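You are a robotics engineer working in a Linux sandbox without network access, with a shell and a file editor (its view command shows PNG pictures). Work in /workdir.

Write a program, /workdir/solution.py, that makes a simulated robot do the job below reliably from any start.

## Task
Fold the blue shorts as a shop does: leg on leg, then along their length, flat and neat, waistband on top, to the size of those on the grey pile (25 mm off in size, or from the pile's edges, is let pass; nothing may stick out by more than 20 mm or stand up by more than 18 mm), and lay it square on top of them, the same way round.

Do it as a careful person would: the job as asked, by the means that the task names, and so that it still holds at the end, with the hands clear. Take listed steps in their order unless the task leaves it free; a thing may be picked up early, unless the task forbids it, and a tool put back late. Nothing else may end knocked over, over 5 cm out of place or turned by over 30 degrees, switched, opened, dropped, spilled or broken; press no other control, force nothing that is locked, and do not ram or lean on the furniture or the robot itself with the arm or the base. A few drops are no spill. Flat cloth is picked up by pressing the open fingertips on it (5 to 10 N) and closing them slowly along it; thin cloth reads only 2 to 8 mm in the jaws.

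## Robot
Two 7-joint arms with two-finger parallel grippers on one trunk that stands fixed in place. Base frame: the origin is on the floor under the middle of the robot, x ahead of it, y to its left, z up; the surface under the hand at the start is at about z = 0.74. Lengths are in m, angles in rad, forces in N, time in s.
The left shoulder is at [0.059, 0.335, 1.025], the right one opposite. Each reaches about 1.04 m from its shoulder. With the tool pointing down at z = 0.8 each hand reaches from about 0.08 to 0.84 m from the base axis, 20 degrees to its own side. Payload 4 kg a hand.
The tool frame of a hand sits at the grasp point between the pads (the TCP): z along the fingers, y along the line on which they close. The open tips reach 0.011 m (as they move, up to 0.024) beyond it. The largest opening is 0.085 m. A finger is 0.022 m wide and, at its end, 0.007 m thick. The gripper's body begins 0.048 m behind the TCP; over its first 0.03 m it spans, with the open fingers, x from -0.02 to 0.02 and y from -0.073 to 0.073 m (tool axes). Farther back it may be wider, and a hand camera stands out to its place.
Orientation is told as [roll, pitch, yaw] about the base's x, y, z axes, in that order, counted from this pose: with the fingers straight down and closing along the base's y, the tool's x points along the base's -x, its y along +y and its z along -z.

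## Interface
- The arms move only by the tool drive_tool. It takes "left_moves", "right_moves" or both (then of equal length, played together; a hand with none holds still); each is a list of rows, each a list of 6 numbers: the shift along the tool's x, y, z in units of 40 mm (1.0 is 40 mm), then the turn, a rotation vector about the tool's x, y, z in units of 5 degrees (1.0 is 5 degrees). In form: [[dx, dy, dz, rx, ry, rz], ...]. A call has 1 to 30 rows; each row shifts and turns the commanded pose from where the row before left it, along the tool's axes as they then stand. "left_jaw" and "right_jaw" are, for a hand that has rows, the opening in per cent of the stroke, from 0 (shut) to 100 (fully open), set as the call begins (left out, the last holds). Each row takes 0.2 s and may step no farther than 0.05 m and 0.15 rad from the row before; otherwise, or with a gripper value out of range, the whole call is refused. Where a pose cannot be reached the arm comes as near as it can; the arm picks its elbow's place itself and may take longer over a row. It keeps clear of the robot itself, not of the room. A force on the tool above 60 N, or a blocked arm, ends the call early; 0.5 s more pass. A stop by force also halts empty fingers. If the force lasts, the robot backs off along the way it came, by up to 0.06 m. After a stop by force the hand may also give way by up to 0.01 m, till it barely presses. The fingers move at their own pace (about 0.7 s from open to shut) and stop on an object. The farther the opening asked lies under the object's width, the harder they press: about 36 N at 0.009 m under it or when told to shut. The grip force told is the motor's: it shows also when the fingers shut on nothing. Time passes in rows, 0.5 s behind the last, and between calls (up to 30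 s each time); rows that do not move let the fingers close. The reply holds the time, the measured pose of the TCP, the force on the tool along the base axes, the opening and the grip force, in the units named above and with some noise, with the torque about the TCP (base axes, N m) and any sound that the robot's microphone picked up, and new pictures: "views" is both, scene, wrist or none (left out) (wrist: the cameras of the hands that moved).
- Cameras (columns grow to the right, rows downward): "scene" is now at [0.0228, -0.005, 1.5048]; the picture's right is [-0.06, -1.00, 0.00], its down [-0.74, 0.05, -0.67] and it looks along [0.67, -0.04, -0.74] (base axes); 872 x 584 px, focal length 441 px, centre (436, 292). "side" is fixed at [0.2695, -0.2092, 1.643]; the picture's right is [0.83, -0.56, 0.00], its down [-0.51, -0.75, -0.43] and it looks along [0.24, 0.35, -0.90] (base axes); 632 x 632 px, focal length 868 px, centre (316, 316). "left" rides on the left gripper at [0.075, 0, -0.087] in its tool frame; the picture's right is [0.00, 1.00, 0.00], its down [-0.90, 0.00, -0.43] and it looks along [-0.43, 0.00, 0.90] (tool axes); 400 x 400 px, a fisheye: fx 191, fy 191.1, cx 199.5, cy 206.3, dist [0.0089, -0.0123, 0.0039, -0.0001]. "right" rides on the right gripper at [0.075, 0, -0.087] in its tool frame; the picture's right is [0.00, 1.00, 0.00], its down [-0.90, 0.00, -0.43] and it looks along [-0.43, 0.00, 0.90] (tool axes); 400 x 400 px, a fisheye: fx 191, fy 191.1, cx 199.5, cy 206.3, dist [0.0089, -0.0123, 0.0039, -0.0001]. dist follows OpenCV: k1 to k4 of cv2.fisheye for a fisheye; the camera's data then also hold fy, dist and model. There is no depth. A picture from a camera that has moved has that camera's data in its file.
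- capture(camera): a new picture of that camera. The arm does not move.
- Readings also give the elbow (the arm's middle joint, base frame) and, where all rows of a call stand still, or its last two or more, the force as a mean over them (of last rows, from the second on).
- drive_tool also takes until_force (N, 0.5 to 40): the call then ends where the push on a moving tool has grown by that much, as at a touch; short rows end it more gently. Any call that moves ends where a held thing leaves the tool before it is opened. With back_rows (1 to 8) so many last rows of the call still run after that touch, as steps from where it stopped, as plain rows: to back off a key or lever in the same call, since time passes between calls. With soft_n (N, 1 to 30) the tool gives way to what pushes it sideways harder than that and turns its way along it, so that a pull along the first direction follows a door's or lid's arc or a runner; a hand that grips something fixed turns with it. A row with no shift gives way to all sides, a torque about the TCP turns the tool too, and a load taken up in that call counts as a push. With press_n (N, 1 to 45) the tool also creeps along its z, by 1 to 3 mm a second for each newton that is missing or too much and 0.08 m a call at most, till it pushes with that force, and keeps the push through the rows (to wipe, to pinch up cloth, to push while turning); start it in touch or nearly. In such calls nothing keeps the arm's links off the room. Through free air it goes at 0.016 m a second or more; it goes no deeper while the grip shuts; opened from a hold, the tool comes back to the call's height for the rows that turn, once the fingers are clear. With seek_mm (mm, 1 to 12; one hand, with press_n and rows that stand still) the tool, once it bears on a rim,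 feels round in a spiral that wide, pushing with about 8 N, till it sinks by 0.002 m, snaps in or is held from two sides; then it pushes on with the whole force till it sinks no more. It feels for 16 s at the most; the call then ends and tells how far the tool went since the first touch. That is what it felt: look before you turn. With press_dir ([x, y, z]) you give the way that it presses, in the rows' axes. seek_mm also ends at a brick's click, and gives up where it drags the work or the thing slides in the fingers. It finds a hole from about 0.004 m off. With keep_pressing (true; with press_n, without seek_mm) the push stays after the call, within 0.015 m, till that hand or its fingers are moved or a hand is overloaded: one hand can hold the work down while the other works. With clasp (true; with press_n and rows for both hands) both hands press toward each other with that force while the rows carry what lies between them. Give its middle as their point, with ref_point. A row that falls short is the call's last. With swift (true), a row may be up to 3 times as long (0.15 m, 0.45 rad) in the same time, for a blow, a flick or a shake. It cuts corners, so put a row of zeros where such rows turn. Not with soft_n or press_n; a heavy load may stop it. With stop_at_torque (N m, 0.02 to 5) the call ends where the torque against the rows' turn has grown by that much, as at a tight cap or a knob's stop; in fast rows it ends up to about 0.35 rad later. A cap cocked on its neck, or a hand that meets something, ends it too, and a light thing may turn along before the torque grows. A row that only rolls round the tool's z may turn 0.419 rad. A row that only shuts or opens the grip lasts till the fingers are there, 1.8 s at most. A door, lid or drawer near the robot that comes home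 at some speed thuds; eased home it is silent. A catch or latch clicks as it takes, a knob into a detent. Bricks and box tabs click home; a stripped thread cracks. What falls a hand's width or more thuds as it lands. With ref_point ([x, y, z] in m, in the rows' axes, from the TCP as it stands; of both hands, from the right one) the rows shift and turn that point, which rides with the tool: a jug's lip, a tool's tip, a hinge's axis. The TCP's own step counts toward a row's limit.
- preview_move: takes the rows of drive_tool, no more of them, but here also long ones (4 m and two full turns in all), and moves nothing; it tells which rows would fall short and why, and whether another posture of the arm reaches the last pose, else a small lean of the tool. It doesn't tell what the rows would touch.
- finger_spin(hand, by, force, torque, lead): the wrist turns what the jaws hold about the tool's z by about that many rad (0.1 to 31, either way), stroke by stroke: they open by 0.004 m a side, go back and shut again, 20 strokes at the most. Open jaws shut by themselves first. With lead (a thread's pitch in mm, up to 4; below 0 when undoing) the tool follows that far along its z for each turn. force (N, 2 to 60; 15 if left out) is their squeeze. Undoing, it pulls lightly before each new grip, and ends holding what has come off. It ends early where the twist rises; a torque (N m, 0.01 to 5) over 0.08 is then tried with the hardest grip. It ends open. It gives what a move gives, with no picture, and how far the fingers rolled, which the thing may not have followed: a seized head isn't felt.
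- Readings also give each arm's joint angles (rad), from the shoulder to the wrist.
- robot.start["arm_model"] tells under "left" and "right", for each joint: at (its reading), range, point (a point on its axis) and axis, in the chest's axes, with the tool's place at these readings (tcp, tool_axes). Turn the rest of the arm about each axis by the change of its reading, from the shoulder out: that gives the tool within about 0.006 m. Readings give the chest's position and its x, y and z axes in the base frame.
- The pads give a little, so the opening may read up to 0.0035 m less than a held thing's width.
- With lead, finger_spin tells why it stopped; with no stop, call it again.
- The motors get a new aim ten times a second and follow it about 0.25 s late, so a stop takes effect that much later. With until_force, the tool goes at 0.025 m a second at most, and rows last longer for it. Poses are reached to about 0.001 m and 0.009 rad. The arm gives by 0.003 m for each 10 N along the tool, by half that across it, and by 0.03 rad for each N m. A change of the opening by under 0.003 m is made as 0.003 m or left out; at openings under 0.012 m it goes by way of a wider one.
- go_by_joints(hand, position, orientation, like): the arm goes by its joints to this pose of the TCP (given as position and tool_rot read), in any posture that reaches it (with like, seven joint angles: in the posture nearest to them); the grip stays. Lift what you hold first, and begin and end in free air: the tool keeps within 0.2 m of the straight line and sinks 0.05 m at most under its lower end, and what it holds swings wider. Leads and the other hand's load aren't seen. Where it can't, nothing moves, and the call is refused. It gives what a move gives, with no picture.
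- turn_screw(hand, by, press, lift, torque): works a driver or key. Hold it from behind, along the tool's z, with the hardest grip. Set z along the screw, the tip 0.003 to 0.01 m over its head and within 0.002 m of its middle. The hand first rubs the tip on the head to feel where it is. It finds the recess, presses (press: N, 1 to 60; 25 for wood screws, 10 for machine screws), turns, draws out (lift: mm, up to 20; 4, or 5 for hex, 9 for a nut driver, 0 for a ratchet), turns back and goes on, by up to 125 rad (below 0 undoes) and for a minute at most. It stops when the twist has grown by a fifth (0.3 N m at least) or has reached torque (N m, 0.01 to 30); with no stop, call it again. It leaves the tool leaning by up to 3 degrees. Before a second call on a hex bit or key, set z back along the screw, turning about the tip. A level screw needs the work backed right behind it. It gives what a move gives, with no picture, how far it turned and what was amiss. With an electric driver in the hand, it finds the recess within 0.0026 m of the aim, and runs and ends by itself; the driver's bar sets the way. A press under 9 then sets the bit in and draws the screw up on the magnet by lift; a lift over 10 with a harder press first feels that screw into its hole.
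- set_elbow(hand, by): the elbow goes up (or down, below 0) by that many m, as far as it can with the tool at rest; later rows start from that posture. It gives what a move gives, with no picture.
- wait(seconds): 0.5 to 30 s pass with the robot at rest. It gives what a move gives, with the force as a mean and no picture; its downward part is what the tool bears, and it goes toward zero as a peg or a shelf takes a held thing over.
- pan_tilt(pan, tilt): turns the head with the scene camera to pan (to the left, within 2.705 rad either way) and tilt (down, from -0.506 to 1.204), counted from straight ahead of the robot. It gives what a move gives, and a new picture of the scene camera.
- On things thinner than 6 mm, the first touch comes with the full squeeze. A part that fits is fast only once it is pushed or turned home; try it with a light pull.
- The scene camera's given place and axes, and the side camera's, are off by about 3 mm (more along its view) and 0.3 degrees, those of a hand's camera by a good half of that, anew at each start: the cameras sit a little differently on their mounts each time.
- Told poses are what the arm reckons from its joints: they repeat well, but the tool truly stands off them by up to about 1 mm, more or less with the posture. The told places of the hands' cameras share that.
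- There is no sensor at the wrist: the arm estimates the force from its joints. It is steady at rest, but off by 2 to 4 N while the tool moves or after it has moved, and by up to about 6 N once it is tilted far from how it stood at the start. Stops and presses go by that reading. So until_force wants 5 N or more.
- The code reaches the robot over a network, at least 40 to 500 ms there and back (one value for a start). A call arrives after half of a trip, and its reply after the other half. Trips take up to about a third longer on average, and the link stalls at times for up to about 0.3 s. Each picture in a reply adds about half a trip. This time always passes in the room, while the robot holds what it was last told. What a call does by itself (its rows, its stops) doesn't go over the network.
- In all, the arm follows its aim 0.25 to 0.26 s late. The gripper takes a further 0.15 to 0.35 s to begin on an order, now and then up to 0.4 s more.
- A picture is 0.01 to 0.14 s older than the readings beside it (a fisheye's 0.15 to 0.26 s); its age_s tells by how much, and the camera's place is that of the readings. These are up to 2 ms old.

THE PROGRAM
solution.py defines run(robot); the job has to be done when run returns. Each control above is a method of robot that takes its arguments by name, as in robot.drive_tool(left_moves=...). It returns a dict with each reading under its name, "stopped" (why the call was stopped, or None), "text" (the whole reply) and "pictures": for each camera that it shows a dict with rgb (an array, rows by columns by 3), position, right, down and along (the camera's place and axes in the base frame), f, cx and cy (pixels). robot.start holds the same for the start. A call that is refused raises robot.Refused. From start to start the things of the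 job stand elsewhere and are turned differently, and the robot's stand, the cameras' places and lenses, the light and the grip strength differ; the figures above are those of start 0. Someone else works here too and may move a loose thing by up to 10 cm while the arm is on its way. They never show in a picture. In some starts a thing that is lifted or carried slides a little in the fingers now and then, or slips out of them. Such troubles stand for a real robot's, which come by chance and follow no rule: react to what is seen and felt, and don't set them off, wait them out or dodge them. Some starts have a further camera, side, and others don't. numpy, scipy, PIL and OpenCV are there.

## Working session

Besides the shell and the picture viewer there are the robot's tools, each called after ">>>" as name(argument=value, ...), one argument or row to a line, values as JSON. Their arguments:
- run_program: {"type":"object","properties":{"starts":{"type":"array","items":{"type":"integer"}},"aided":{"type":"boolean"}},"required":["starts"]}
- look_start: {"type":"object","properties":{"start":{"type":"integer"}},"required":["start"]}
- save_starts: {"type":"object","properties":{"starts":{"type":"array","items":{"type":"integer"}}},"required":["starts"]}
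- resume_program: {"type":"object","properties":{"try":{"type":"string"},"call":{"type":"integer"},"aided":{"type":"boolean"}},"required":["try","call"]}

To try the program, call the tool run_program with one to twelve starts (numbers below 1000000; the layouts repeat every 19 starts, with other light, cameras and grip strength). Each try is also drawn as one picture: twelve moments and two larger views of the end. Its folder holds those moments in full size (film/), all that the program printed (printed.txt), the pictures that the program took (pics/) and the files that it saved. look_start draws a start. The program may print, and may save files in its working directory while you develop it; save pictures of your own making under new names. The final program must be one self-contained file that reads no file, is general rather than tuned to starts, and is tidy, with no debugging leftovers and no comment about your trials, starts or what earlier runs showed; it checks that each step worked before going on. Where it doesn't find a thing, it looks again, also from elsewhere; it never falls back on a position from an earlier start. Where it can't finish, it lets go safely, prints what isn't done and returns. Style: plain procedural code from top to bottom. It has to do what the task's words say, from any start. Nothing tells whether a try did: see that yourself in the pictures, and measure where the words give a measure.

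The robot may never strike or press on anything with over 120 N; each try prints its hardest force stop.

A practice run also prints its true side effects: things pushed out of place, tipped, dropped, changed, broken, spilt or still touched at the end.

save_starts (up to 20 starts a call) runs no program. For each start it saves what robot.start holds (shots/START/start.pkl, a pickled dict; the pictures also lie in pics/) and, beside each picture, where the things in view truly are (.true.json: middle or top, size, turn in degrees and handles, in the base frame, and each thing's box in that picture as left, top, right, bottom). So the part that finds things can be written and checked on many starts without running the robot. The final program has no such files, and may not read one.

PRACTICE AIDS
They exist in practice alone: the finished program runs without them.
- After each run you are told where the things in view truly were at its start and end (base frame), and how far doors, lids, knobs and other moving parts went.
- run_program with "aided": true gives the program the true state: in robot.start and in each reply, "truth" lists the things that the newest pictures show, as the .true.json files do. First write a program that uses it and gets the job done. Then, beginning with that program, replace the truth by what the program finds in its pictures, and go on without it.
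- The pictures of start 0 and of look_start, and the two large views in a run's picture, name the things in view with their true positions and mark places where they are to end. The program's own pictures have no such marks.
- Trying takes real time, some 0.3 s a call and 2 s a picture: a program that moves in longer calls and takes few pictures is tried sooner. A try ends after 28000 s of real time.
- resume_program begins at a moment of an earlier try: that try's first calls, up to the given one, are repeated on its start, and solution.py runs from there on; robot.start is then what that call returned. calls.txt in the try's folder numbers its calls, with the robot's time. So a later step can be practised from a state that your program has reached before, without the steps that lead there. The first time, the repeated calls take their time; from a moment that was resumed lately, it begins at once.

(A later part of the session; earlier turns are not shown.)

```bash
cd /workdir/dev; cat p2.py
```

```text
# ---------------------------------------------------------------- poses of a hand

def leaning(q):
    return Rot.from_rotvec(q[..., [4, 3, 3]] * [1, -1, 0])


def frame(q):
    """The tool's axes, as columns, at the pose or poses q."""
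    return (leaning(q) * Rot.from_rotvec(q[..., 5:] * [0, 0, 1])).as_matrix() @ DOWN


def pose_of(p, R, yaw_near):
    lean = unit(R[..., :2, 2]) * np.arccos(np.clip(-R[..., 2:, 2], -1, 1))
    q = np.concatenate([p + 0 * R[..., 0], lean, 0 * lean[..., :1]], -1)
    q[..., 5] = yaw_near + wrap(angle(leaning(q).inv().apply(R[..., 0])) - yaw_near)
    return q


def measured(h, yaw_near):
    R = Rot.from_euler('xyz', STATE[h + '_tool_rot']).as_matrix() @ np.diag([-1., 1., -1.])
    return pose_of(np.array(STATE[h + '_position']), R, yaw_near)


def overhang(width):
    """How far the fingertips reach beyond the TCP at this opening."""
    return 0.0243 - 0.057 * (1 - np.sqrt(1 - ((width / 2 - 0.0055) / 0.057) ** 2))


def tip(h):
    return AIM[h][:3] + overhang(0.004) * frame(AIM[h])[:, 2]


def at_tip(Q):
    """Poses given for the shut fingertips, as poses of the TCP."""
    Q[:, :3] -= overhang(0.004) * frame(Q)[:, :, 2]
    return Q


def shifted(q, dz, dxy=(0., 0.)):
    return q + np.array([*dxy, dz, 0, 0, 0])


def first_reached(h, Q, stretch=0.70):
    """The first of these poses that the arm reaches with its elbow out and its wrist clear of the body, or None."""
    z = frame(Q)[:, :, 2]
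    wrist = Q[:, :3] - 0.31 * z
    gap = np.linalg.norm(wrist - SHOULDER[h], axis=1, keepdims=True)
    along = (wrist - SHOULDER[h]) / gap
    out = unit(np.cross([0, 0, SIDE[h]], along))
    bend = np.arccos(np.clip((0.3143 ** 2 + gap ** 2 - 0.4208 ** 2) / (2 * 0.3143 * gap), -1, 1))
    forearm = along * np.cos(bend) - (0.66 * SIDE[h] * np.cross(along, out) + 0.75 * out) * np.sin(bend)
    twist = Q[:, 5] - angle(leaning(Q).inv().apply(forearm))
    good = (0.29 < gap[:, 0]) & (gap[:, 0] < stretch) & ((forearm * z).sum(1) > np.cos(1.92)) & (abs(twist) < 2.85)
    good &= ((wrist[:, 0] > 0.24) | (SIDE[h] * wrist[:, 1] > 0.55)) & (np.linalg.norm(wrist - HEAD, axis=1) > 0.28)
    return Q[good.argmax()] if good.any() else None


def nearest_first(a, b, wanted):
    A = np.stack(np.meshgrid(a, b), -1).reshape(-1, 2)
    return A[np.argsort(np.linalg.norm(A - wanted, axis=1))]


def hand_pose(h, p, yaw, lean=(0., 0.)):
    """The pose with the shut fingertips at p whose lean is nearest to the one given, or None."""
    change = nearest_first(np.arange(-33, 57) * 0.03, np.arange(-6, 7) * 0.1, (0, 0))
    lean = lean + turned(change, angle(np.array(p[:2]) - SHOULDER[h][:2]))
    Q = at_tip(np.hstack([np.tile(p, (len(lean), 1)), lean, np.full((len(lean), 1), yaw)]))
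    q = first_reached(h, Q)
    return first_reached(h, Q, 0.722) if q is None else q


def edge_pose(h, p, inward, roll, tilt, width=0.008, give=1.5, stretch=0.70):
    """A pose across an edge, with the outer fingertip down at p, or None. It leans by roll toward `inward`, and by tilt
    toward the right of that; the roll gives way to the reach by up to `give`, and the tilt if that is not enough."""
    side = np.sign(tilt)
    A = nearest_first(roll + np.arange(-give, give + 0.01, 0.05), 4 * tilt + np.arange(-12, 13) * 0.2, (roll, 4 * tilt)) / [1, 4]
    A = A[(A[:, 0] < 1.6) & (abs(A[:, 1]) < 1.1)]
    R = (Rot.from_euler('z', inward) * Rot.from_euler('YX', -A) * Rot.from_euler('z', -side * np.pi / 2)).as_matrix() @ DOWN
    across = -side * R[:, :, 1]
    tcp = p + across * width / 2 - overhang(width) * R[:, :, 2]
    tcp[:, 2] += np.maximum(0.007 * across[:, 2], -(width + 0.007) * across[:, 2]) + 0.011 * abs(R[:, 2, 0])
    return first_reached(h, pose_of(tcp, R, inward - side * np.pi / 2), stretch)


def view_pose(h, p):
    """A pose from which the hand's camera sees the cloth round p."""
    radial = angle(p - SHOULDER[h][:2])
    t = np.array(sorted(np.arange(-0.5, 1.2, 0.05), key=abs))[:, None]
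    Q = np.hstack([np.tile([*p, TABLE_Z], (len(t), 1)), t * heading(radial), radial + 0 * t])
    Q[:, :3] -= frame(Q) @ [0.075, 0, 0.33]
    return first_reached(h, Q)


def pinch_pose(h, p, z, yaw, width):
    """A pose with both open fingertips on the level z around p; the yaw gives way where the reach asks for it."""
    radial = angle(p - SHOULDER[h][:2])
    for k in np.linspace(0, 1, 11):
        y = yaw + (radial - yaw) * k
        t = np.array(sorted(np.arange(-0.6, 0.76 + 0.35 * k, 0.04), key=abs))[:, None]
        back = overhang(width) * np.sin(t) - 0.011 * np.cos(t) * np.clip(t / 0.2, -1, 1)
        height = z + overhang(width) * np.cos(t) + 0.011 * abs(np.sin(t))
        q = first_reached(h, np.hstack([p - back * heading(y), height, t * heading(y), y + 0 * t]))
        if q is not None:
            return q
    say('NO PINCH POSE', h, np.array(p), yaw)
    raise Lost('out of reach')


def closing_along(h, p, direction):
    """The yaw that closes the fingers along this direction, with the hand's camera away from the shoulder."""
    radial = angle(p - SHOULDER[h][:2])
    return radial + wrap(2 * (direction + np.pi / 2 - radial)) / 2


def resting(h):
    return np.array([0.38, SIDE[h] * 0.57, 1.08, 0, 0, 0])


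# ---------------------------------------------------------------- moving

def note(reply):
    STATE.update({k: v for k, v in reply.items() if k != 'pictures'})
    log_reply(reply)
    return reply


def row(a, b):
    A, B = frame(a), frame(b)
    return [float(v) for v in (*(A.T @ (b[:3] - a[:3]) / 0.04), *(Rot.from_matrix(A.T @ B).as_rotvec() / np.radians(5)))]


def drive(robot, poses, **options):
    """One call that takes each hand through its poses, a row each."""
    rows = {h + '_moves': [row(a, b) for a, b in zip([AIM[h]] + qs[:-1], qs)] for h, qs in poses.items()}
    reply = note(robot.drive_tool(**rows, **options))
    STATE['short'] = False
    for h, qs in poses.items():
        now = measured(h, qs[-1][5])
        off = np.linalg.norm(now[:3] - qs[-1][:3]) > 0.01 or np.linalg.norm(row(now, qs[-1])[3:]) > 0.6
        STATE['short'] |= off and 'press_n' not in options
        AIM[h] = now if off or reply['stopped'] or 'press_n' in options else qs[-1].copy()
    log_drive(reply, poses, options)
    return reply


def need_reach(paths):
    if any(q is None for w in paths.values() for q in w):
        say('NO POSE', *[(h, [q is not None for q in w]) for h, w in paths.items()])
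        raise Lost('out of reach')


def follow(robot, poses, **options):
    """Take the hands through their poses, a row each, and check that nothing stopped them or slipped out."""
    need_reach(poses)
    for i in range(0, max(map(len, poses.values())), 30):
        reply = drive(robot, {h: qs[i:i + 30] for h, qs in poses.items()}, **options)
        if reply['stopped']:
            raise Lost(reply['stopped'])
        if any(is_empty(h) for h in HELD):
            raise Lost('the cloth slipped out')
        if STATE['short']:
            break
    return reply


def move(robot, paths, speed=0.24, hold=0, **options):
    """Take the hands through their waypoints together, at one speed or at one for each stretch."""
    need_reach(paths)
    paths = {h: np.vstack([AIM[h], *w]) for h, w in paths.items()}
    step = 0.2 * np.asarray(speed)
    if step.max() > 0.049:
        options['swift'] = True
    D = np.array([np.diff(w, axis=0) for w in paths.values()])
    turn = np.linalg.norm(D[..., 3:5], axis=2) + abs(D[..., 5])
    s = np.cumsum([0, *(np.maximum(np.linalg.norm(D[..., :3], axis=2), turn / 3).max(0) / step + 1e-9)])
    at = np.concatenate([np.linspace(0, s[-1], max(1, int(np.ceil(s[-1] - 1e-6))) + 1)[1:], np.full(hold, s[-1])])
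    poses = {h: [np.array([np.interp(t, s, w[:, k]) for k in range(6)]) for t in at] for h, w in paths.items()}
    return follow(robot, poses, **options)


def path(hands, where, steps):
    return {h: [hand_pose(h, *where(h, s)) for s in steps] for h in hands}


def still(hands, rows=1):
    return {h: [AIM[h]] * rows for h in hands}


def jaws(hands, width):
    return {h + '_jaw': min(100., width / 0.00085) for h in hands}


def is_empty(h):
    return STATE[h + '_gripper_width'] < 0.0008


def set_posture(robot, h):
    """Bring the arm to rest with its elbow out; from higher up it has more room to swing round."""
    for rise in (0.1, 0.1, -0.2):
        try:
            note(robot.go_by_joints(hand=h, position=[float(v) for v in resting(h)[:3]], orientation=[0., 0., np.pi],
                                    like=[-1.25, 0.62, -1.3, 1.4, 0.6, 1.6, 0.]))
            AIM[h] = measured(h, 0.)
            say('posture', h, AIM[h], STATE[h + '_joint angles'])
            return
        except robot.Refused:
            say('posture refused')
            move(robot, {h: [shifted(AIM[h], rise)]})


def park(robot):
    """Both hands out of the head's view, with their elbows out."""
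    away = [h for h in HANDS if np.linalg.norm(AIM[h] - resting(h)) > 0.02]
    if away:
        move(robot, {h: [shifted(AIM[h], 0.05 * (AIM[h][2] < 0.95)), resting(h)] for h in away}, speed=0.45)
    for h in away:
        if STATE['short'] or not -2.1 < STATE[h + '_joint angles'][2] < -0.6:
            set_posture(robot, h)


def head_view(robot):
    return note(robot.capture(camera='scene'))['pictures']['scene']


def turn_head(robot, pan, tilt=0.85):
    return note(robot.pan_tilt(pan=pan, tilt=tilt))['pictures']['scene']


def look(robot):
    """Where the shorts lie, seen from the head with the hands out of the way."""
    park(robot)
    mask = shorts_mask(head_view(robot))
    for pan in (-0.7, 0.7):
        if area(mask) < 0.02:
            mask = shorts_mask(turn_head(robot, pan))
            turn_head(robot, 0.)
    if area(mask) < 0.02:
        raise Lost('the shorts are not in view')
    return mask


def hand_views(robot, places):
    """Pictures from the hands' cameras, each of its place."""
    return move(robot, {h: [view_pose(h, p)] for h, p in places.items()}, speed=0.45, hold=1, views='wrist')['pictures']


# ---------------------------------------------------------------- handling cloth

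def corner_near(mask, p, out, radius=0.07):
    P = GRID[mask]
    if not len(P):
        raise Lost('the shorts are not in view')
    d = np.linalg.norm(P - p, axis=1)
    return extreme(P[d < max(radius, d.min() + 0.03)], out)


def pinch(robot, poses):
    """From above these poses: press the open fingertips on the cloth and shut them along it."""
    move(robot, {h: [shifted(q, 0.04), shifted(q, 0.012), q] for h, q in poses.items()}, speed=[0.24, 0.2, 0.08])
    drive(robot, still(poses, 2), press_n=7)
    drive(robot, still(poses), press_n=7, **jaws(poses, 0))
    HELD.update(h for h in poses if not is_empty(h))


def hover(robot, poses, width):
    """Go above these poses with the jaws opened so far, and give the pictures of the hands' cameras."""
    above = {h: shifted(q, 0.085) for h, q in poses.items()}
    reply = move(robot, {h: [q] for h, q in above.items()}, speed=0.45, hold=1, views='wrist', **jaws(poses, width))
    if any(np.linalg.norm(AIM[h][:3] - q[:3]) > 0.03 for h, q in above.items()):
        raise Lost('out of reach')
    return reply['pictures']


def pinch_corners(robot, corners, width, inset):
    """corners: for each hand the corner's place, the way it points and the way the fingers are to close.
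    A hand that comes up empty tries again, wider open and farther in."""
    def poses(at):
        return {h: pinch_pose(h, p - inset * heading(corners[h][1]), floor(p) + 0.005, closing_along(h, p, corners[h][2]), width)
                for h, p in at.items()}

    for _ in range(3):
        expected = {h: c[0] for h, c in corners.items() if h not in HELD}
        pictures = hover(robot, poses(expected), width)
        at = {h: corner_near(shorts_mask(pictures[h], floor(p) + 0.006), p, corners[h][1], 0.06) + 0.002 * heading(corners[h][1])
              for h, p in expected.items()}
        say('pinch', *[(h, np.round(corners[h][0], 3).tolist(), np.round(at[h], 3).tolist()) for h in at])
        if any(np.linalg.norm(at[h] - p) > 0.08 for h, p in expected.items()):
            raise Lost('the shorts have been moved')
        pinch(robot, poses(at))
        if HELD.issuperset(corners):
            return
        say('MISS')
        empty = [h for h in at if h not in HELD]
        move(robot, {h: [shifted(AIM[h], 0.03)] for h in empty})
        width, inset = width + 0.01, inset + 0.007
    raise Lost('the fingers shut on nothing')


def sweep_poses(edges, inward, tilt, thick, width, opening):
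    """The poses in which the inner fingers pin the layers while the outer ones have swept in from `width` to `opening`."""
    roll = min(thick / (opening + 0.007), 0.45)
    ahead = np.array([*heading(inward), 0]) * (0.85 * (width - opening) - 0.007)
    for stretch in (0.70, 0.718):
        poses = {h: edge_pose(h, p + ahead, inward, roll, tilt[h], opening, 0.1, stretch) for h, p in edges.items()}
        if all(q is not None for q in poses.values()):
            return poses
        say('NO SWEEP POSE', stretch, edges, inward, roll, tilt)
    raise Lost('out of reach')


def sweep_shut(robot, edges, inward, tilt, thick, width):
    """From above these edges: grip all their layers."""
    move(robot, {h: [shifted(q, 0.015), shifted(q, 0.002)] for h, q in sweep_poses(edges, inward, tilt, thick, width, width).items()}, speed=[0.2, 0.08])
    drive(robot, still(edges, 2), press_n=6)
    for opening in np.linspace(width, 0, 5)[1:]:
        poses = sweep_poses(edges, inward, tilt, thick, width, max(opening, 1.5 * thick))
        drive(robot, {h: list(np.linspace(AIM[h], q, 4)[1:]) for h, q in poses.items()}, press_n=6, **jaws(edges, opening))
    HELD.update(edges)
    if any(STATE[h + '_gripper_width'] < 0.0055 for h in edges):
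        raise Lost('the fingers did not catch all layers')


def edge_at(mask, pose, x, y):
    P = local(GRID[mask], pose)
    P = P[(abs(P[:, 1] - y) < 0.014) & (abs(P[:, 0] - x) < 0.08)]
    if len(P) < 50 or abs(P[:, 0].min() - x) > 0.04:
        raise Lost('the shorts have been moved')
    return np.percentile(P[:, 0], 0.5)


def grip_edge(robot, pose, x, lanes, tilt, thick, width):
    """Grip the near edge, at about x in the frame `pose`, with each hand in its lane. Gives its x in each lane."""
    def edges(at):
        return {h: np.array([*placed([at[h], y], pose), floor(placed([at[h] - 0.03, y], pose))]) for h, y in lanes.items()}

    pictures = hover(robot, sweep_poses(edges({h: x for h in lanes}), pose[2], tilt, thick, width, width), width)
    at = {h: edge_at(shorts_mask(pictures[h], TABLE_Z + thick), pose, x, y) for h, y in lanes.items()}
    sweep_shut(robot, edges(at), pose[2], tilt, thick, width)
    say('edge', x, at, lanes)
    return at


def let_go(robot, hands, width=0.04, brush=None):
    """Open and rise; with brush, first draw each hand that way, so that it lays the pinched bit down."""
    hands = list(hands)
    HELD.difference_update(hands)
    drive(robot, still(hands), **jaws(hands, width))
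    ways = {}
    for h in hands:
        slide = np.array([*heading(brush[h]), 0]) * 0.05 if brush else np.zeros(3)
        back = -0.04 * frame(AIM[h])[:, 2]
        ways[h] = [hand_pose(h, tip(h) + d, AIM[h][5], AIM[h][3:5]) for d in (slide, slide + back, slide + back + [0, 0, 0.05])]
        ways[h] = [shifted(AIM[h], 0.04 * i) if q is None else q for i, q in enumerate(ways[h])]
    move(robot, ways, speed=[0.1, 0.24, 0.24])


def tension():
    return (np.array(STATE['right_force']) - STATE['left_force']) @ unit(tip('left') - tip('right')) / 2


def shake_out(robot):
    """Flick what hangs from both hands up and down. Arms at full stretch cannot follow a flick, so they are drawn in for it."""
    hung = dict(AIM)
    drawn_in = {h: shifted(q, 0., on_table(-0.15, 0.)) for h, q in hung.items()}
    move(robot, {h: [q] for h, q in drawn_in.items()})
    for _ in range(3):
        move(robot, {h: [shifted(q, 0.12), q] for h, q in drawn_in.items()}, speed=0.62)
    move(robot, {h: [q] for h, q in hung.items()}, hold=3)


def hang_and_lay(robot, ends, trail, height, travel, yaws, low, widest=0, shake=False, swing=False):
    """Lift the cloth till it hangs, then sink toward `ends` so that it lies down behind the hands in the direction `trail`.
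    Two hands draw it taut first, up to `widest`. A swing throws its lower edge out before it touches."""
    hands, ends = list(ends), dict(ends)
    start, yaw0 = {h: tip(h) for h in hands}, {h: AIM[h][5] for h in hands}
    yaw1 = {h: (yaw0[h] + yaws[h]) / 2 for h in hands}
    high = TABLE_Z + height

    def hanging(h, back=0.):
        return np.array([*(ends[h] + (travel - back) * heading(trail)), high]), yaw1[h]

    def rising(h, s):
        return start[h] + (hanging(h)[0] - start[h]) * [s ** 1.5, s ** 1.5, min(1, 1.15 * s)], yaw0[h] + (yaw1[h] - yaw0[h]) * s

    def sinking(h, s):
        bottom = floor(ends[h]) + low
        return [*(ends[h] + travel * (1 - s) * heading(trail)), bottom + (high - bottom) * (1 - s) ** 1.35], yaw1[h] + (yaws[h] - yaw1[h]) * s

    while travel > 0.55 * height and any(np.linalg.norm(hanging(h)[0] - SHOULDER[h]) > (0.99 if swing else 1.012) for h in hands):
        travel -= 0.005
    move(robot, path(hands, rising, np.linspace(0.05, 1, 9)), speed=[0.12, 0.24] + [0.33] * 7, hold=2, **V.get('hangview', {}))
    say('HANG', high, travel)
    while widest and tension() < 4 and np.linalg.norm(ends['left'] - ends['right']) < widest - 0.005:
        d = ends['left'] - ends['right']
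        ends = {h: ends[h] + SIDE[h] * unit(d) * min(0.03, widest - np.linalg.norm(d)) / 2 for h in hands}
        move(robot, path(hands, hanging, [0.]), hold=2)
    if shake:
        shake_out(robot)
    if swing:
        # The rows keep time with the cloth's own swing, and the hands straighten evenly, so that no joint holds them back.
        lean = {h: AIM[h][3:5] for h in hands}
        out = path(hands, lambda h, back: (*hanging(h, back), lean[h] * (1 - back / 0.65)), (0.05, 0.1, 0.15, 0.1, 0.05, 0., 0.03))
        down = path(hands, lambda h, s: (*sinking(h, s), lean[h] * (1 - s ** 0.8)), (0.18, 0.3, 0.42, 0.54, 0.65, 0.75, 0.83, 0.9, 0.96, 1.))
        follow(robot, {h: out[h] + down[h] for h in hands}, swift=True)
    else:
        move(robot, path(hands, sinking, np.linspace(0.1, 1, 10)), speed=[0.24] * 9 + [0.15])


def put_down(robot):
    """Bring whatever is still held, or is caught between the hands, down to the table, and let go."""
    note(robot.wait(seconds=1.))
    HELD.difference_update([h for h in HANDS if is_empty(h)])
    if tension() > 5:
        HELD.update(h for h in HANDS if not is_empty(h))
    if HELD and max(AIM[h][2] for h in HELD) > TABLE_Z + 0.12:
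        try:
            for h in set(HANDS) - HELD:
                move(robot, {h: [shifted(AIM[h], 0.05), resting(h)]}, speed=0.45)
            ends = {h: on_table(ROOM['lane'], ROOM['middle'] + SIDE[h] * 0.14 * (len(HELD) - 1)) for h in HELD}
            move(robot, {h: [hand_pose(h, [*(tip(h)[:2] + end) / 2, tip(h)[2]], AIM[h][5]), hand_pose(h, [*end, TABLE_Z + 0.07], AIM[h][5])]
                         for h, end in ends.items()})
        except (Lost, robot.Refused) as why:
            print('Putting down early:', why)
    let_go(robot, HANDS)


# ---------------------------------------------------------------- the pile

def locate_pile(robot):
    """Measure the pile from close by; where it does not show, look for it with the head first."""
    for pan in (None, -0.6, 0.):
        if pan is not None:
            park(robot)
            pose, clear = find_pile(turn_head(robot, pan))
            turn_head(robot, 0.)
            if clear < 0.025:
                continue
            ROOM['pile'] = pose
        pose, clear = find_pile(hand_views(robot, {'right': ROOM['pile'][:2]})['right'])
        if clear > 0.05:
            ROOM['pile'] = pose
            return pose
    raise Lost('the grey pile was not found')


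def top_view(robot):
    """The shorts on the pile, seen from close by: their mask, their pose and how well they fill the pile's outline."""
    park(robot)
    head_view(robot)
    mask = shorts_mask(hand_views(robot, {'right': ROOM['pile'][:2]})['right'], PILE_Z + 0.012)
    pose, contrast = fit(mask, FOLDED, ROOM['pile'][2], 25)
    return mask, pose, contrast.mean()


def push_pile(robot, goal):
    """Push the pile sideways to the pose `goal`, with a hand's open fingers low against its edge."""
    pile = ROOM['pile']
    ROOM.setdefault('home', pile)
    leftward = local(goal[:2], pile)[1] > 0
    spot, inward = ((-0.012, -0.148), 1.475) if leftward else ((0.02, 0.155), -np.pi / 2)
    h = 'right' if leftward or goal[1] < -0.4 else 'left'
    # Far out to the right the arm cannot lean the hand from beyond the pile, and turns it the other way round.
    lean, yaw = (0.15, inward - np.pi) if leftward and pile[1] < -0.45 else (0.55, inward)

    def pushing(at, gap, z):
        way = heading(at[2] + inward)
        q = hand_pose(h, [*(placed(spot, at) - (0.011 + gap) * way), TABLE_Z + z], at[2] + yaw, lean * way)
        if q is not None:
            R = frame(q)
            q[:3] += (overhang(0.004) - overhang(0.085)) * R[:, 2] + [0, 0, 0.05 * abs(R[2, 1]) + 0.011 * abs(R[2, 0])]
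        return q

    along = [pushing(on_arc(pile, goal, s), 0., 0.004) for s in np.linspace(0, 1, 7)]
    say('PUSH', h, pile, goal, along[0], along[-1])
    move(robot, {h: [pushing(pile, 0.035, 0.13)]}, speed=0.45, **jaws([h], 0.085))
    move(robot, {h: [pushing(pile, 0.035, 0.03), pushing(pile, 0.03, 0.004)] + along}, speed=[0.2, 0.1] + [0.07] * 7, hold=1)
    ROOM['pile'] = goal
    move(robot, {h: [pushing(goal, 0.035, 0.01), pushing(goal, 0.045, 0.13)]}, speed=[0.12, 0.24])


def slide_pile(robot, goal):
    """Push the pile, bare or with the shorts on it, till it is seen to stand at the pose `goal`."""
    for _ in range(3):
        park(robot)
        push_pile(robot, goal)
        mask, pose, contrast = top_view(robot)
        if area(mask & (np.linalg.norm(GRID - goal[:2], axis=2) < 0.2)) < 0.01:
            locate_pile(robot)
        elif contrast > 0.7:
            ROOM['pile'] = pose
        say('BACK', local(ROOM['pile'][:2], goal), ROOM['pile'][2] - goal[2], contrast, area(mask))
        if abs(local(ROOM['pile'][:2], goal)[1]) < 0.025:
            return
    raise Lost('the pile would not slide to its place')


def put_pile_back(robot):
    """Slide the pile back to where it stood, if it was moved."""
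    if 'home' in ROOM:
        slide_pile(robot, ROOM['home'])
        del ROOM['home']
```

```bash
cd /workdir/dev; cat p3.py; cat x10.py
```

```text
# ---------------------------------------------------------------- spreading the shorts out

def survey(robot):
    """Find the table and the pile."""
    for h in HANDS:
        AIM[h] = measured(h, -SIDE[h] * (STATE[h + '_joint angles'][6] + 0.6))
        set_posture(robot, h)
    aside, ahead = turn_head(robot, -0.6), turn_head(robot, 0.)
    ROOM.update(find_table(ahead, GRID[look(robot)].mean(0)))
    sightings = [find_pile(aside), find_pile(ahead)]
    for pan, tilt in ((-0.3, 0.7), (-1., 0.9), (0.5, 0.85)):
        if max(clear for _, clear in sightings) < 0.04:
            sightings.append(find_pile(turn_head(robot, pan, tilt)))
            turn_head(robot, 0.)
    ROOM['pile'], clear = max(sightings, key=lambda s: s[1])
    if clear < 0.025:
        raise Lost('the grey pile was not found')


def make_room(robot):
    """Share out the room between the pile and the table's left edge. A pile that is in the way is slid aside for the time being."""
    def left_edge(pile):
        return turned(placed(FOLDED, pile), -ROOM['turn'])[:, 1].max()

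    if left_edge(ROOM.get('home', ROOM['pile'])) < -0.12:
        put_pile_back(robot)
    elif left_edge(ROOM['pile']) > -0.12:
        pile = locate_pile(robot)
        u, v = turned(pile[:2], -ROOM['turn'])
        slide_pile(robot, np.array([*on_table(u + (v + 0.35) * np.tan((pile[2] - ROOM['turn']) / 2), -0.35), ROOM['turn']]))
    ROOM['edge'] = left_edge(ROOM['pile'])
    ROOM['waist'] = max(ROOM['near'] + 0.02, 0.385)
    ROOM['middle'] = min(max(ROOM['edge'] + 0.36, 0.09 + 0.8 * (ROOM['waist'] - 0.385)), max(ROOM['left'] - 0.32, (ROOM['edge'] + ROOM['left']) / 2))
    ROOM['lane'] = max(ROOM['near'] + 0.18, 0.48)
    say('SETUP', V, ROOM)
    if np.linalg.norm(on_table(ROOM['waist'] + 0.45, ROOM['middle'] - 0.3) - SHOULDER['left'][:2]) > 1.08:
        raise Hopeless('both hands do not reach enough of the table')


def draw_out(robot, mask):
    """Hang the shorts by one point and draw them out: what trails last is a corner. End with a far-apart pair in the hands."""
    P = GRID[mask]
    U = turned(P, -ROOM['turn'])
    P = P[(U[:, 0] > ROOM['near'] + 0.01) & (U[:, 1] < ROOM['left'] - 0.02)]
    if len(P) < 200:
        raise Lost('the shorts are off the table')
    distance = np.linalg.norm(P - SHOULDER['left'][:2], axis=1)
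    if np.median(distance) > 0.92 and P[:, 1].mean() < -0.1:
        corner = extreme(P, ROOM['turn'] + 2.2)
        pinch_corners(robot, {'right': (corner, outward(P, corner), outward(P, corner))}, 0.045, 0.024)
        move(robot, {'right': [hand_pose('right', tip('right') + [0, 0, 0.3], AIM['right'][5])]})
        raise Lost('the shorts lie too far to the right')
    near = P[distance < max(0.92, distance.min() + 0.02)]
    corner = near[np.argmax(np.linalg.norm(near - P.mean(0) + 0.03 * heading(ROOM['turn'] + np.pi + 2.4 * COUNT['draws']), axis=1))]
    if COUNT['draws'] % 3 == 2:
        corner = extreme(near, ROOM['turn'])
    COUNT['draws'] += 1
    out = outward(P, corner)
    trail = ROOM['turn'] - np.pi / 2
    end = on_table(ROOM['lane'], min(max(ROOM['edge'] + 0.06, -0.3) + 0.7, ROOM['left'] - 0.06))
    for i in range(4):
        pinch_corners(robot, {'left': (corner, out, out + np.pi / 2)}, 0.045, 0.018 if i else 0.024)
        hang_and_lay(robot, {'left': end}, trail, 0.72, 0.7, {'left': angle(end - SHOULDER['left'][:2]) - 0.3}, 0.2)
        P = GRID[shorts_mask(head_view(robot))]
        corner = extreme(P, trail)
        out = outward(P, corner)
        length = np.linalg.norm(corner - tip('left')[:2])
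        say('tip', corner, length)
        if length > (0.55, 0.48, 0.45, 0)[i]:
            break
        move(robot, {'left': [hand_pose('left', [*(end + 0.17 * heading(trail)), TABLE_Z + 0.06], AIM['left'][5])]}, speed=0.4)
        let_go(robot, ['left'])
    pinch_corners(robot, {'right': (corner, out, out + np.pi / 2)}, 0.045, 0.018)


def far_tip_and_end(mask):
    """The shorts lie as a triangle: its far tip and the end farther from it are the two hems."""
    P = GRID[mask]
    far = extreme(P, ROOM['turn'])
    return [far, max((extreme(P, ROOM['turn'] + a) for a in (2., -2.)), key=lambda p: np.linalg.norm(far - p))]


def waist_corners(mask, pose):
    return {side: corner_near(mask, placed(SEAM[0] * [1, side], pose), pose[2] + side * 0.75 * np.pi) for side in (1, -1)}


def take_tips(robot, mask, tips):
    P = GRID[mask]
    tips = sorted(tips, key=lambda p: -turned(p, -ROOM['turn'])[1])
    pinch_corners(robot, {h: (p, outward(P, p), outward(P, p)) for h, p in zip(HANDS, tips)}, 0.045, 0.017)


def lay_wide(robot, shake=False):
    """Stretch what the hands hold and lay it out toward the robot."""
    d = tip('left') - tip('right')
    span = min(np.linalg.norm(d), 0.53)
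    turn = wrap(ROOM['turn'] + np.pi / 2 - angle(d))
    ends = {h: on_table(max(ROOM['near'] + 0.03, 0.37), ROOM['middle'] + SIDE[h] * span / 2) for h in HANDS}
    hang_and_lay(robot, ends, ROOM['turn'], 0.5, 0.55, {h: AIM[h][5] + turn for h in HANDS}, 0.025, widest=0.565, shake=shake)
    let_go(robot, HANDS)


def lay_flat(robot, mask, pose):
    """The waistband lies on the far side: take it by its ends and lay the shorts flat, with it toward the robot."""
    corners = waist_corners(mask, pose)
    out = {h: pose[2] - SIDE[h] * 0.75 * np.pi for h in HANDS}
    pinch_corners(robot, {h: (corners[-SIDE[h]], out[h], out[h]) for h in HANDS}, 0.04, 0.006)
    yaws = {h: AIM[h][5] + wrap(ROOM['turn'] + np.pi - pose[2]) - SIDE[h] * np.pi / 2 for h in HANDS}
    span = min(0.31, np.linalg.norm(tip('left') - tip('right')) - 0.02)
    ends = {h: on_table(ROOM['waist'] + 0.024, ROOM['middle'] + SIDE[h] * span / 2) for h in HANDS}
    hang_and_lay(robot, ends, ROOM['turn'], 0.52, 0.57, yaws, 0.02, widest=0.32, swing=True)
    let_go(robot, HANDS, brush={h: ROOM['turn'] + SIDE[h] * 2.1 for h in HANDS})
    # Should the waistband hang stretched on the fingers, this slackens it, and it drops off.
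    move(robot, {h: [shifted(AIM[h], 0.02, on_table(0., -SIDE[h] * 0.055))] for h in HANDS}, hold=1)


def leg_is_flat(mask, pose, side, slack):
    """Whether this leg lies at full width, with no corner tucked under. The left one is picked up by its corner, and must be the neater."""
    P = local(GRID[mask], pose) * [1, side]
    P = P[P[:, 1] > 0]
    if not len(P):
        return False
    outer, inner = extreme(P, 0.85), extreme(P, -0.7)
    say('leg', side, outer, inner, filled(P, outer), filled(P, inner))
    return (filled(P, outer) < 0.425 - 0.02 * side + 1.5 * slack and filled(P, inner) < 0.44 + 1.5 * slack
            and outer[1] > 0.265 - 0.005 * side - slack and outer[1] - inner[1] > 0.215 - 0.7 * slack
            and min(outer[0], inner[0]) > 0.43 + 0.005 * side - slack)


def lies_flat(mask, pose, slack):
    return area(mask) > 0.2 and all([leg_is_flat(mask, pose, side, slack) for side in (1, -1)])


def spread(robot):
    """Work the shorts from a heap to lying flat. Each time they have to be laid again, a little more is let pass."""
    last, failures = None, 0
    while STATE['t'] < TIME_LIMIT and failures < 12:
        mask = look(robot)
        pose, contrast = max((fit(mask, HIPS, ROOM['turn'] + a, 35, 0.02) for a in (0, np.pi)), key=lambda f: f[1].mean())
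        facing = np.cos(pose[2] - ROOM['turn'])
        hips = failures < 2 and contrast.mean() > max(0.6, 1.2 - 4 * area(mask))
        slack = np.clip(0.006 * (COUNT['lays'] - 1), 0, 0.035)
        tucked = max(filled(GRID[mask], p) for p in waist_corners(mask, pose).values()) > 0.43 + 2 * slack
        say('STATE', int(last == 'drawn'), COUNT['lays'], area(mask), pose, contrast.mean(), max(filled(GRID[mask], p) for p in waist_corners(mask, pose).values()))
        if facing > 0.96 and contrast.mean() > 0.955 - slack and not tucked and lies_flat(mask, pose, slack):
            return
        try:
            if hips and facing < 0 and not tucked:
                last = 'waistband'
                lay_flat(robot, mask, pose)
                COUNT['lays'] += 1
            elif hips and last != 'shaken':
                last = 'shaken' if tucked and facing < 0 else 'hems'
                take_tips(robot, mask, [extreme(GRID[mask], pose[2] + a) for a in (0.85, -0.85)])
                lay_wide(robot, shake=last == 'shaken')
                COUNT['lays'] += last == 'shaken'
            elif last in ('drawn', 'hems') and area(mask) > 0.118:
                last = 'triangle'
                take_tips(robot, mask, far_tip_and_end(mask))
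                lay_wide(robot)
            else:
                last = 'drawn'
                draw_out(robot, mask)
                lay_wide(robot)
            failures = 0
        except (Lost, robot.Refused) as why:
            say('LOST', str(why))
            last, failures = None, failures + 1
            put_down(robot)
    raise Hopeless('the shorts would not lie flat')


# ---------------------------------------------------------------- folding

def fold_legs(robot):
    """Lay the left leg on the right: the left hand carries the hem's corner, the right hand the waistband's.
    Only the very corners are pinched, and the seam between them is kept taut all the way, or it would flop over."""
    mask = look(robot)
    pose, _ = fit(mask, HIPS, ROOM['turn'], 20, 0.02)
    if not lies_flat(mask, pose, 0.04):
        raise Spoiled('the shorts do not lie flat')
    out, corner = {'left': 0.9, 'right': 0.75 * np.pi}, {'left': SEAM[-1], 'right': SEAM[0]}
    at = {(h, s): corner_near(mask, placed(corner[h] * [1, s], pose), pose[2] + s * out[h]) for h in HANDS for s in (1, -1)}
    pinch_corners(robot, {h: (at[h, 1], pose[2] + out[h], pose[2] + out[h]) for h in HANDS}, 0.026, 0.005)
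    start, yaw = {h: tip(h) for h in HANDS}, {h: AIM[h][5] for h in HANDS}
    waist = local(at['right', -1], pose) + [0.005, 0.008]
    seam = np.linalg.norm(start['left'] - start['right']) - 0.002
    lean = AIM['right'][3:5].copy()

    def bow(h, s):
        radius = (ends[h] - start[h][:2]) / 2
        z = start[h][2] + (floor(ends[h]) + low[h] - start[h][2]) * s ** 0.3 + 0.75 * np.linalg.norm(radius) * np.sin(np.pi * s)
        return np.array([*(start[h][:2] + radius * (1 - np.cos(np.pi * s))), z])

    def arc(h, s):
        p, spin = bow('right', s), yaw[h] - 2 * (yaw[h] - pose[2]) * s
        if h == 'left':
            return p + unit(bow(h, s) - p) * (seam + 0.006 * np.sin(np.pi * s)), spin
        return p, spin, lean * (1 - s) + 0.6 * s * heading(pose[2] + np.pi / 2)

    # Near the end of its reach the left hand lies nearly level, and has to stay higher.
    for hem in np.arange(min(local(at['left', -1], pose)[1], -0.3), -0.2, 0.005):
        ends = {'right': placed(waist, pose), 'left': placed([waist[0] + np.sqrt(seam ** 2 - (hem - waist[1]) ** 2), hem], pose)}
        low = {'right': 0.018, 'left': np.interp(np.linalg.norm(ends['left'] - SHOULDER['left'][:2]), [0.975, 1.01], [0.018, 0.048])}
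        if all(hand_pose('left', *arc('left', s)) is not None for s in (0.85, 0.93, 1)):
            break
    say('hem', hem, low['left'], hand_pose('left', *arc('left', 1)))
    move(robot, path(HANDS, arc, np.linspace(0.06, 1, 14)), speed=[0.15] + [0.24] * 11 + [0.15, 0.1])
    let_go(robot, HANDS, 0.022)


def fold_length(robot):
    """Lay the waistband over the legs, square to the first fold, as far as makes the pile's length."""
    mask = look(robot)
    pose, contrast = fit(mask, HALF, ROOM['turn'], 20, 0.02)
    P = local(GRID[mask], pose)
    say('HALF', pose, contrast.mean(), area(mask), bounds(P))
    leg_is_flat(mask, pose, -1, 0)
    if contrast.mean() < 0.7 or not 0.095 < area(mask) < 0.13:
        raise Spoiled('the legs do not lie on each other')
    xs = np.arange(0.03, 0.24, 0.02)
    slope, offset = np.polyfit(xs, [P[abs(P[:, 0] - x) < 0.01][:, 1].max() for x in xs], 1)
    width = (offset + slope * P[:, 0] - P[:, 1]).max()
    say('width', width, slope)
    if STATE['t'] < LAST_RESTART and not (0.1075 < area(mask) < 0.1225 and width > 0.28):
        raise Spoiled('the upper leg does not cover the lower one evenly')
    # Aiming the waistband a little to the left makes up for the width that the first fold has taken.
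    pose[2] += slope + 0.016 + np.clip(2.5 * (0.307 - width), -0.016, 0.025)
    P = local(GRID[mask], pose)
    right, left = bounds(P[P[:, 0] < 0.04])[:, 1]
    lanes = {'left': left - 0.018, 'right': min(left - 0.144, right + 0.035)}
    tilt = {h: SIDE[h] * 0.55 for h in HANDS}
    at = grip_edge(robot, pose, 0., lanes, tilt, 0.005, 0.065)
    start = {h: local(tip(h)[:2], pose)[0] for h in HANDS}
    spine = np.mean(list(at.values())) + 0.266

    def carried(h, x, z, y=0.):
        return edge_pose(h, [*placed([x, lanes[h] + y], pose), TABLE_Z + z], pose[2], -0.3, tilt[h])

    # Where the far end is near the limit of the reach, a higher lift first draws the legs nearer.
    far = max(np.linalg.norm(placed([2 * spine - start[h], lanes[h]], pose) - SHOULDER[h][:2]) for h in HANDS)
    drawn = np.clip(far - 0.93, 0, 0.12)
    say('drawn', drawn, pose[2], far)
    ways = {}
    for h in HANDS:
        radius = spine - start[h]
        angles = np.linspace(np.arccos(min(1 - (drawn + 0.09) / radius, 0.6)), np.pi, 10)
        ways[h] = [carried(h, start[h] + 0.03, 0.06 + 0.52 * np.sqrt(drawn), -min(drawn, 0.06))]
        ways[h] += [carried(h, spine - drawn - radius * np.cos(a), 0.022 + 0.62 * radius * np.sin(a)) for a in angles]
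    move(robot, ways, speed=[0.15] + [0.2] * 9 + [0.1])
    let_go(robot, HANDS, 0.035, brush={h: pose[2] for h in HANDS})


# ---------------------------------------------------------------- onto the pile

def laying(h, pile, lane, first, last, s):
    """A hand on its way down, from x = first to x = last in the pile's frame, with the shorts hanging by their fold."""
    z = PILE_Z + 0.012 + (HANG - 0.012) * (1 - s) ** 1.35
    q = edge_pose(h, [*placed([first + (last - first) * s, lane], pile), z], pile[2], 0.9 * s, FOLD_TILT[h])
    # A hand that cannot lean so far stays higher, or its upper finger would drag the shorts along as it leaves.
    return None if q is None else shifted(q, 0.027 * max(0., np.sin(0.85 * s) - abs(frame(q)[2, 1])))


def can_lay(pile, first, lanes):
    return all(laying(h, pile, lanes[h], first, -0.1, s) is not None for h in HANDS for s in (0, 0.5, 1))


def bring_pile_near(robot):
    """Where the left hand cannot get beyond the pile, slide the pile nearer for the time being."""
    lanes = {'left': 0.112, 'right': -0.09}
    for _ in range(3):
        pile = locate_pile(robot)
        if can_lay(pile, 0.18, lanes):
            return
        goals = [np.array([*placed(0.3 * (heading(a) - [1, 0]), pile), pile[2] + a]) for a in np.arange(0, 0.9, 0.03)]
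        goal = next((g for short, g in zip(goals, goals[3:]) if can_lay(short, 0.19, lanes)), None)
        if goal is None:
            break
        push_pile(robot, goal)
    raise Lost('the pile is out of reach')


def lay_on_pile(robot):
    """Lift the folded shorts by their fold, and lay them on the pile as they hang from it."""
    mask = look(robot)
    if not 0.05 < area(mask) < 0.1:
        raise Spoiled('the shorts are not folded')
    mask = shorts_mask(hand_views(robot, {'left': GRID[mask].mean(0)})['left'], TABLE_Z + 0.012)
    pose, contrast = fit(mask, FOLDED, ROOM['turn'], 25)
    low, high = bounds(local(GRID[mask], pose))
    pose[:2] = placed((low + high) / 2, pose)
    P, spine = local(GRID[mask], pose), (low[0] - high[0]) / 2
    say('FOLDED', pose, contrast.mean(), area(mask), high - low)
    least, most = (0.72, 0.022) if STATE['t'] < LAST_RESTART else (0.65, 0.03)
    if contrast.mean() < least or abs(high - low - SIZE).max() > most:
        raise Spoiled('the shorts are not folded neatly')
    bring_pile_near(robot)
    pile = ROOM['pile']
    right, left = bounds(P[P[:, 0] < spine + 0.035])[:, 1]
    lanes = {'left': left - 0.04, 'right': right + 0.038}
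    first = next((x for x in (0.19, 0.18, 0.17) if can_lay(pile, x, lanes)), 0.16)
    say('GOAL', pile, first)
    at = grip_edge(robot, pose, spine, lanes, FOLD_TILT, 0.012, 0.06)
    start = {h: tip(h)[:2] for h in HANDS}
    last = {h: spine + local(start[h], pose)[0] - at[h] - 0.005 for h in HANDS}

    def rising(h, s):
        p = [*(start[h] + 0.1 * s ** 1.5 * heading(pose[2])), TABLE_Z + (PILE_Z + HANG - TABLE_Z) * s]
        return edge_pose(h, p, pose[2], 0.45 * (1 - s), FOLD_TILT[h])

    def carrying(h, s):
        a, b = start[h] + 0.1 * heading(pose[2]), placed([first, lanes[h]], pile)
        return edge_pose(h, [*(a + (b - a) * s), PILE_Z + HANG], pose[2] + wrap(pile[2] - pose[2]) * s, 0., FOLD_TILT[h])

    steps = np.linspace(0.1, 1, 10)
    move(robot, {h: [rising(h, s) for s in steps] for h in HANDS}, speed=[0.1] + [0.2] * 9)
    move(robot, {h: [carrying(h, s) for s in steps] for h in HANDS}, speed=[0.15] + [0.24] * 8 + [0.12], hold=2)
    move(robot, {h: [laying(h, pile, lanes[h], first, last[h], s) for s in steps] for h in HANDS}, speed=[0.18] * 9 + [0.1])
    let_go(robot, HANDS, 0.03, brush={h: pile[2] + np.pi for h in HANDS})


def inspect(robot):
    """Check the size, the place and the outline of the shorts on the pile."""
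    mask, pose, contrast = top_view(robot)
    if area(mask) < 0.055:
        raise Spoiled('the shorts do not cover the pile')
    low, high = bounds(local(GRID[mask], ROOM['pile']))
    off = np.array([low + SIZE / 2, high - SIZE / 2])
    say('RESULT', local(pose[:2], ROOM['pile']), pose[2] - ROOM['pile'][2], contrast, area(mask), off)
    if contrast < 0.8 or abs(pose[2] - ROOM['pile'][2]) > 0.11 or abs(off).max() > 0.021 or abs(high - low - SIZE).max() > 0.023:
        raise Spoiled('the shorts do not lie square on the pile')


def attempt(step, robot):
    """Run a step; gives what went wrong in it, or None."""
    try:
        step(robot)
    except (Lost, robot.Refused) as why:
        say('LOST', step.__name__, repr(why))
        return why


def run(robot):
    note(robot.start)
    steps = [survey, make_room, spread, fold_legs, fold_length, lay_on_pile, inspect, put_pile_back, park]
    done = failures = restarts = 0
    while done < len(steps):
        why = attempt(steps[done], robot)
        if why is None:
            done, failures = done + 1, 0
            continue
        attempt(put_down, robot)
        failures += 1
        if failures < 4 and not isinstance(why, (Spoiled, Hopeless)):
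            continue
        if isinstance(why, Hopeless) or not 2 < done < 7 or restarts > 7 or STATE['t'] > LAST_RESTART:
            attempt(put_pile_back, robot)
            attempt(park, robot)
            print(f"Not done, from the step '{steps[done].__name__}' on: {why}.")
            say('END')
            return
        done, failures, restarts = 1, 0, restarts + 1
    print('The shorts lie folded on the pile.')
# ---- practice only
TIME_LIMIT, LAST_RESTART = 330, 170
_inspect = inspect
def pats(robot, spots, pose, z=0.012):
    rows = []
    for p in placed(np.array(spots), pose):
        q = pinch_pose('right', p, PILE_Z + z, pose[2], 0.014)
        rows += [shifted(q, 0.04), shifted(q, 0.012), q, q, shifted(q, 0.04)]
    move(robot, {'right': [shifted(rows[0], 0.03), rows[0]]}, speed=0.3, right_jaw=17)
    follow(robot, {'right': rows}, swift=True)
    move(robot, {'right': [shifted(rows[-1], 0.1)]}, views='scene')
def pat_test(robot):
    mask, pose, contrast = top_view(robot)
    P = local(GRID[mask], pose)
    ye = bounds(P[P[:, 0] > 0.095])[0, 1]
    xe = lambda y: P[abs(P[:, 1] - y) < 0.015][:, 0].max()
    hem = extreme(P, -0.9)
    groups = {'end': [(xe(ye + 0.03) - dx, ye + dy) for dx, dy in ((0.012, 0.01), (0.012, 0.038), (0.04, 0.038), (0.04, 0.01))],
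              'band': [(xe(y) - 0.025, y) for y in np.linspace(ye + 0.065, 0.135, 5)],
              'hem': [hem + d for d in ((-0.012, 0.012), (-0.012, 0.04), (-0.04, 0.02))],
              'spine': [(bounds(P)[0, 0] + 0.018, y) for y in np.linspace(-0.09, 0.125, 6)]}
    order = ['end', 'band', 'hem', 'spine'] if start_number() % 2 else ['spine', 'hem', 'band', 'end']
    say('PAT none', STATE['T']['top_z'])
    for k in order:
        pats(robot, groups[k], pose)
        say('PAT', k, STATE['T']['top_z'])
    pats(robot, groups['end'], pose, 0.007)
    say('PAT deep', STATE['T']['top_z'])
    mask, pose, contrast = top_view(robot)
    low, high = bounds(local(GRID[mask], ROOM['pile']))
    say('AFTER', STATE['T']['top_z'], contrast, np.array([low + SIZE / 2, high - SIZE / 2]))
def inspect(robot):
    try: _inspect(robot)
    finally: attempt(pat_test, robot)
```

```bash
cd /workdir; ls runs/037_195 runs/037_195/film; ls runs/037_195/pics | tail -12; cat dev/dbg.py; tail -25 runs/037_195/log.txt | cut -c1-260
```

```text
import os, time
T0 = time.time()

def say(*a):
    with open('log.txt', 'a') as f:
        print('[%d|%5.1f|%4.0f]' % (STATE.get('n', 0), STATE.get('t', 0), time.time() - T0), *[np.round(np.asarray(x, float), 3).tolist() if isinstance(x, (np.ndarray, float, np.floating)) else x for x in a], file=f)

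def log_reply(r):
    STATE['n'] = STATE.get('n', -1) + 1
    if r.get('pictures'):
        say('PIC')
        for o in r.get('truth') or []:
            if 'blue' in o['name']: STATE['T'] = o; say('   TRUTH', o['top_z'], o['lies_open'], o['own_corners'], o['neck'], o['corners'])
            if 'grey' in o['name'] and o['centre'][2] > 0.756: STATE['P'] = np.array([*o['centre'][:2], np.radians(o['yaw'] + 90)])

def log_drive(r, poses, kw):
    say('  drive', len(list(poses.values())[0]), ' '.join('%s=%s' % (k[:7], v if isinstance(v, (str, bool, list)) else round(v)) for k, v in kw.items()), r['stopped'] or '', *[(h[0], np.round(AIM[h], 3).tolist(), r[h + '_force'], r[h + '_gripper_width'], np.round(r[h + '_joint angles'], 1)[[0, 2, 6]].tolist()) for h in poses])
    for l in r['text'].split('\n'):
        if 'reach' in l or 'sound' in l or 'clear' in l or 'short by' in l: say('     !', l)

class Done(Exception):
    pass

def start_number():
    return int(os.getcwd().split('start')[-1])
V = {}ls: cannot access 'runs/037_195': No such file or directory
ls: cannot access 'runs/037_195/film': No such file or directory
ls: cannot access 'runs/037_195/pics': No such file or directory
tail: cannot open 'runs/037_195/log.txt' for reading: No such file or directory
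```

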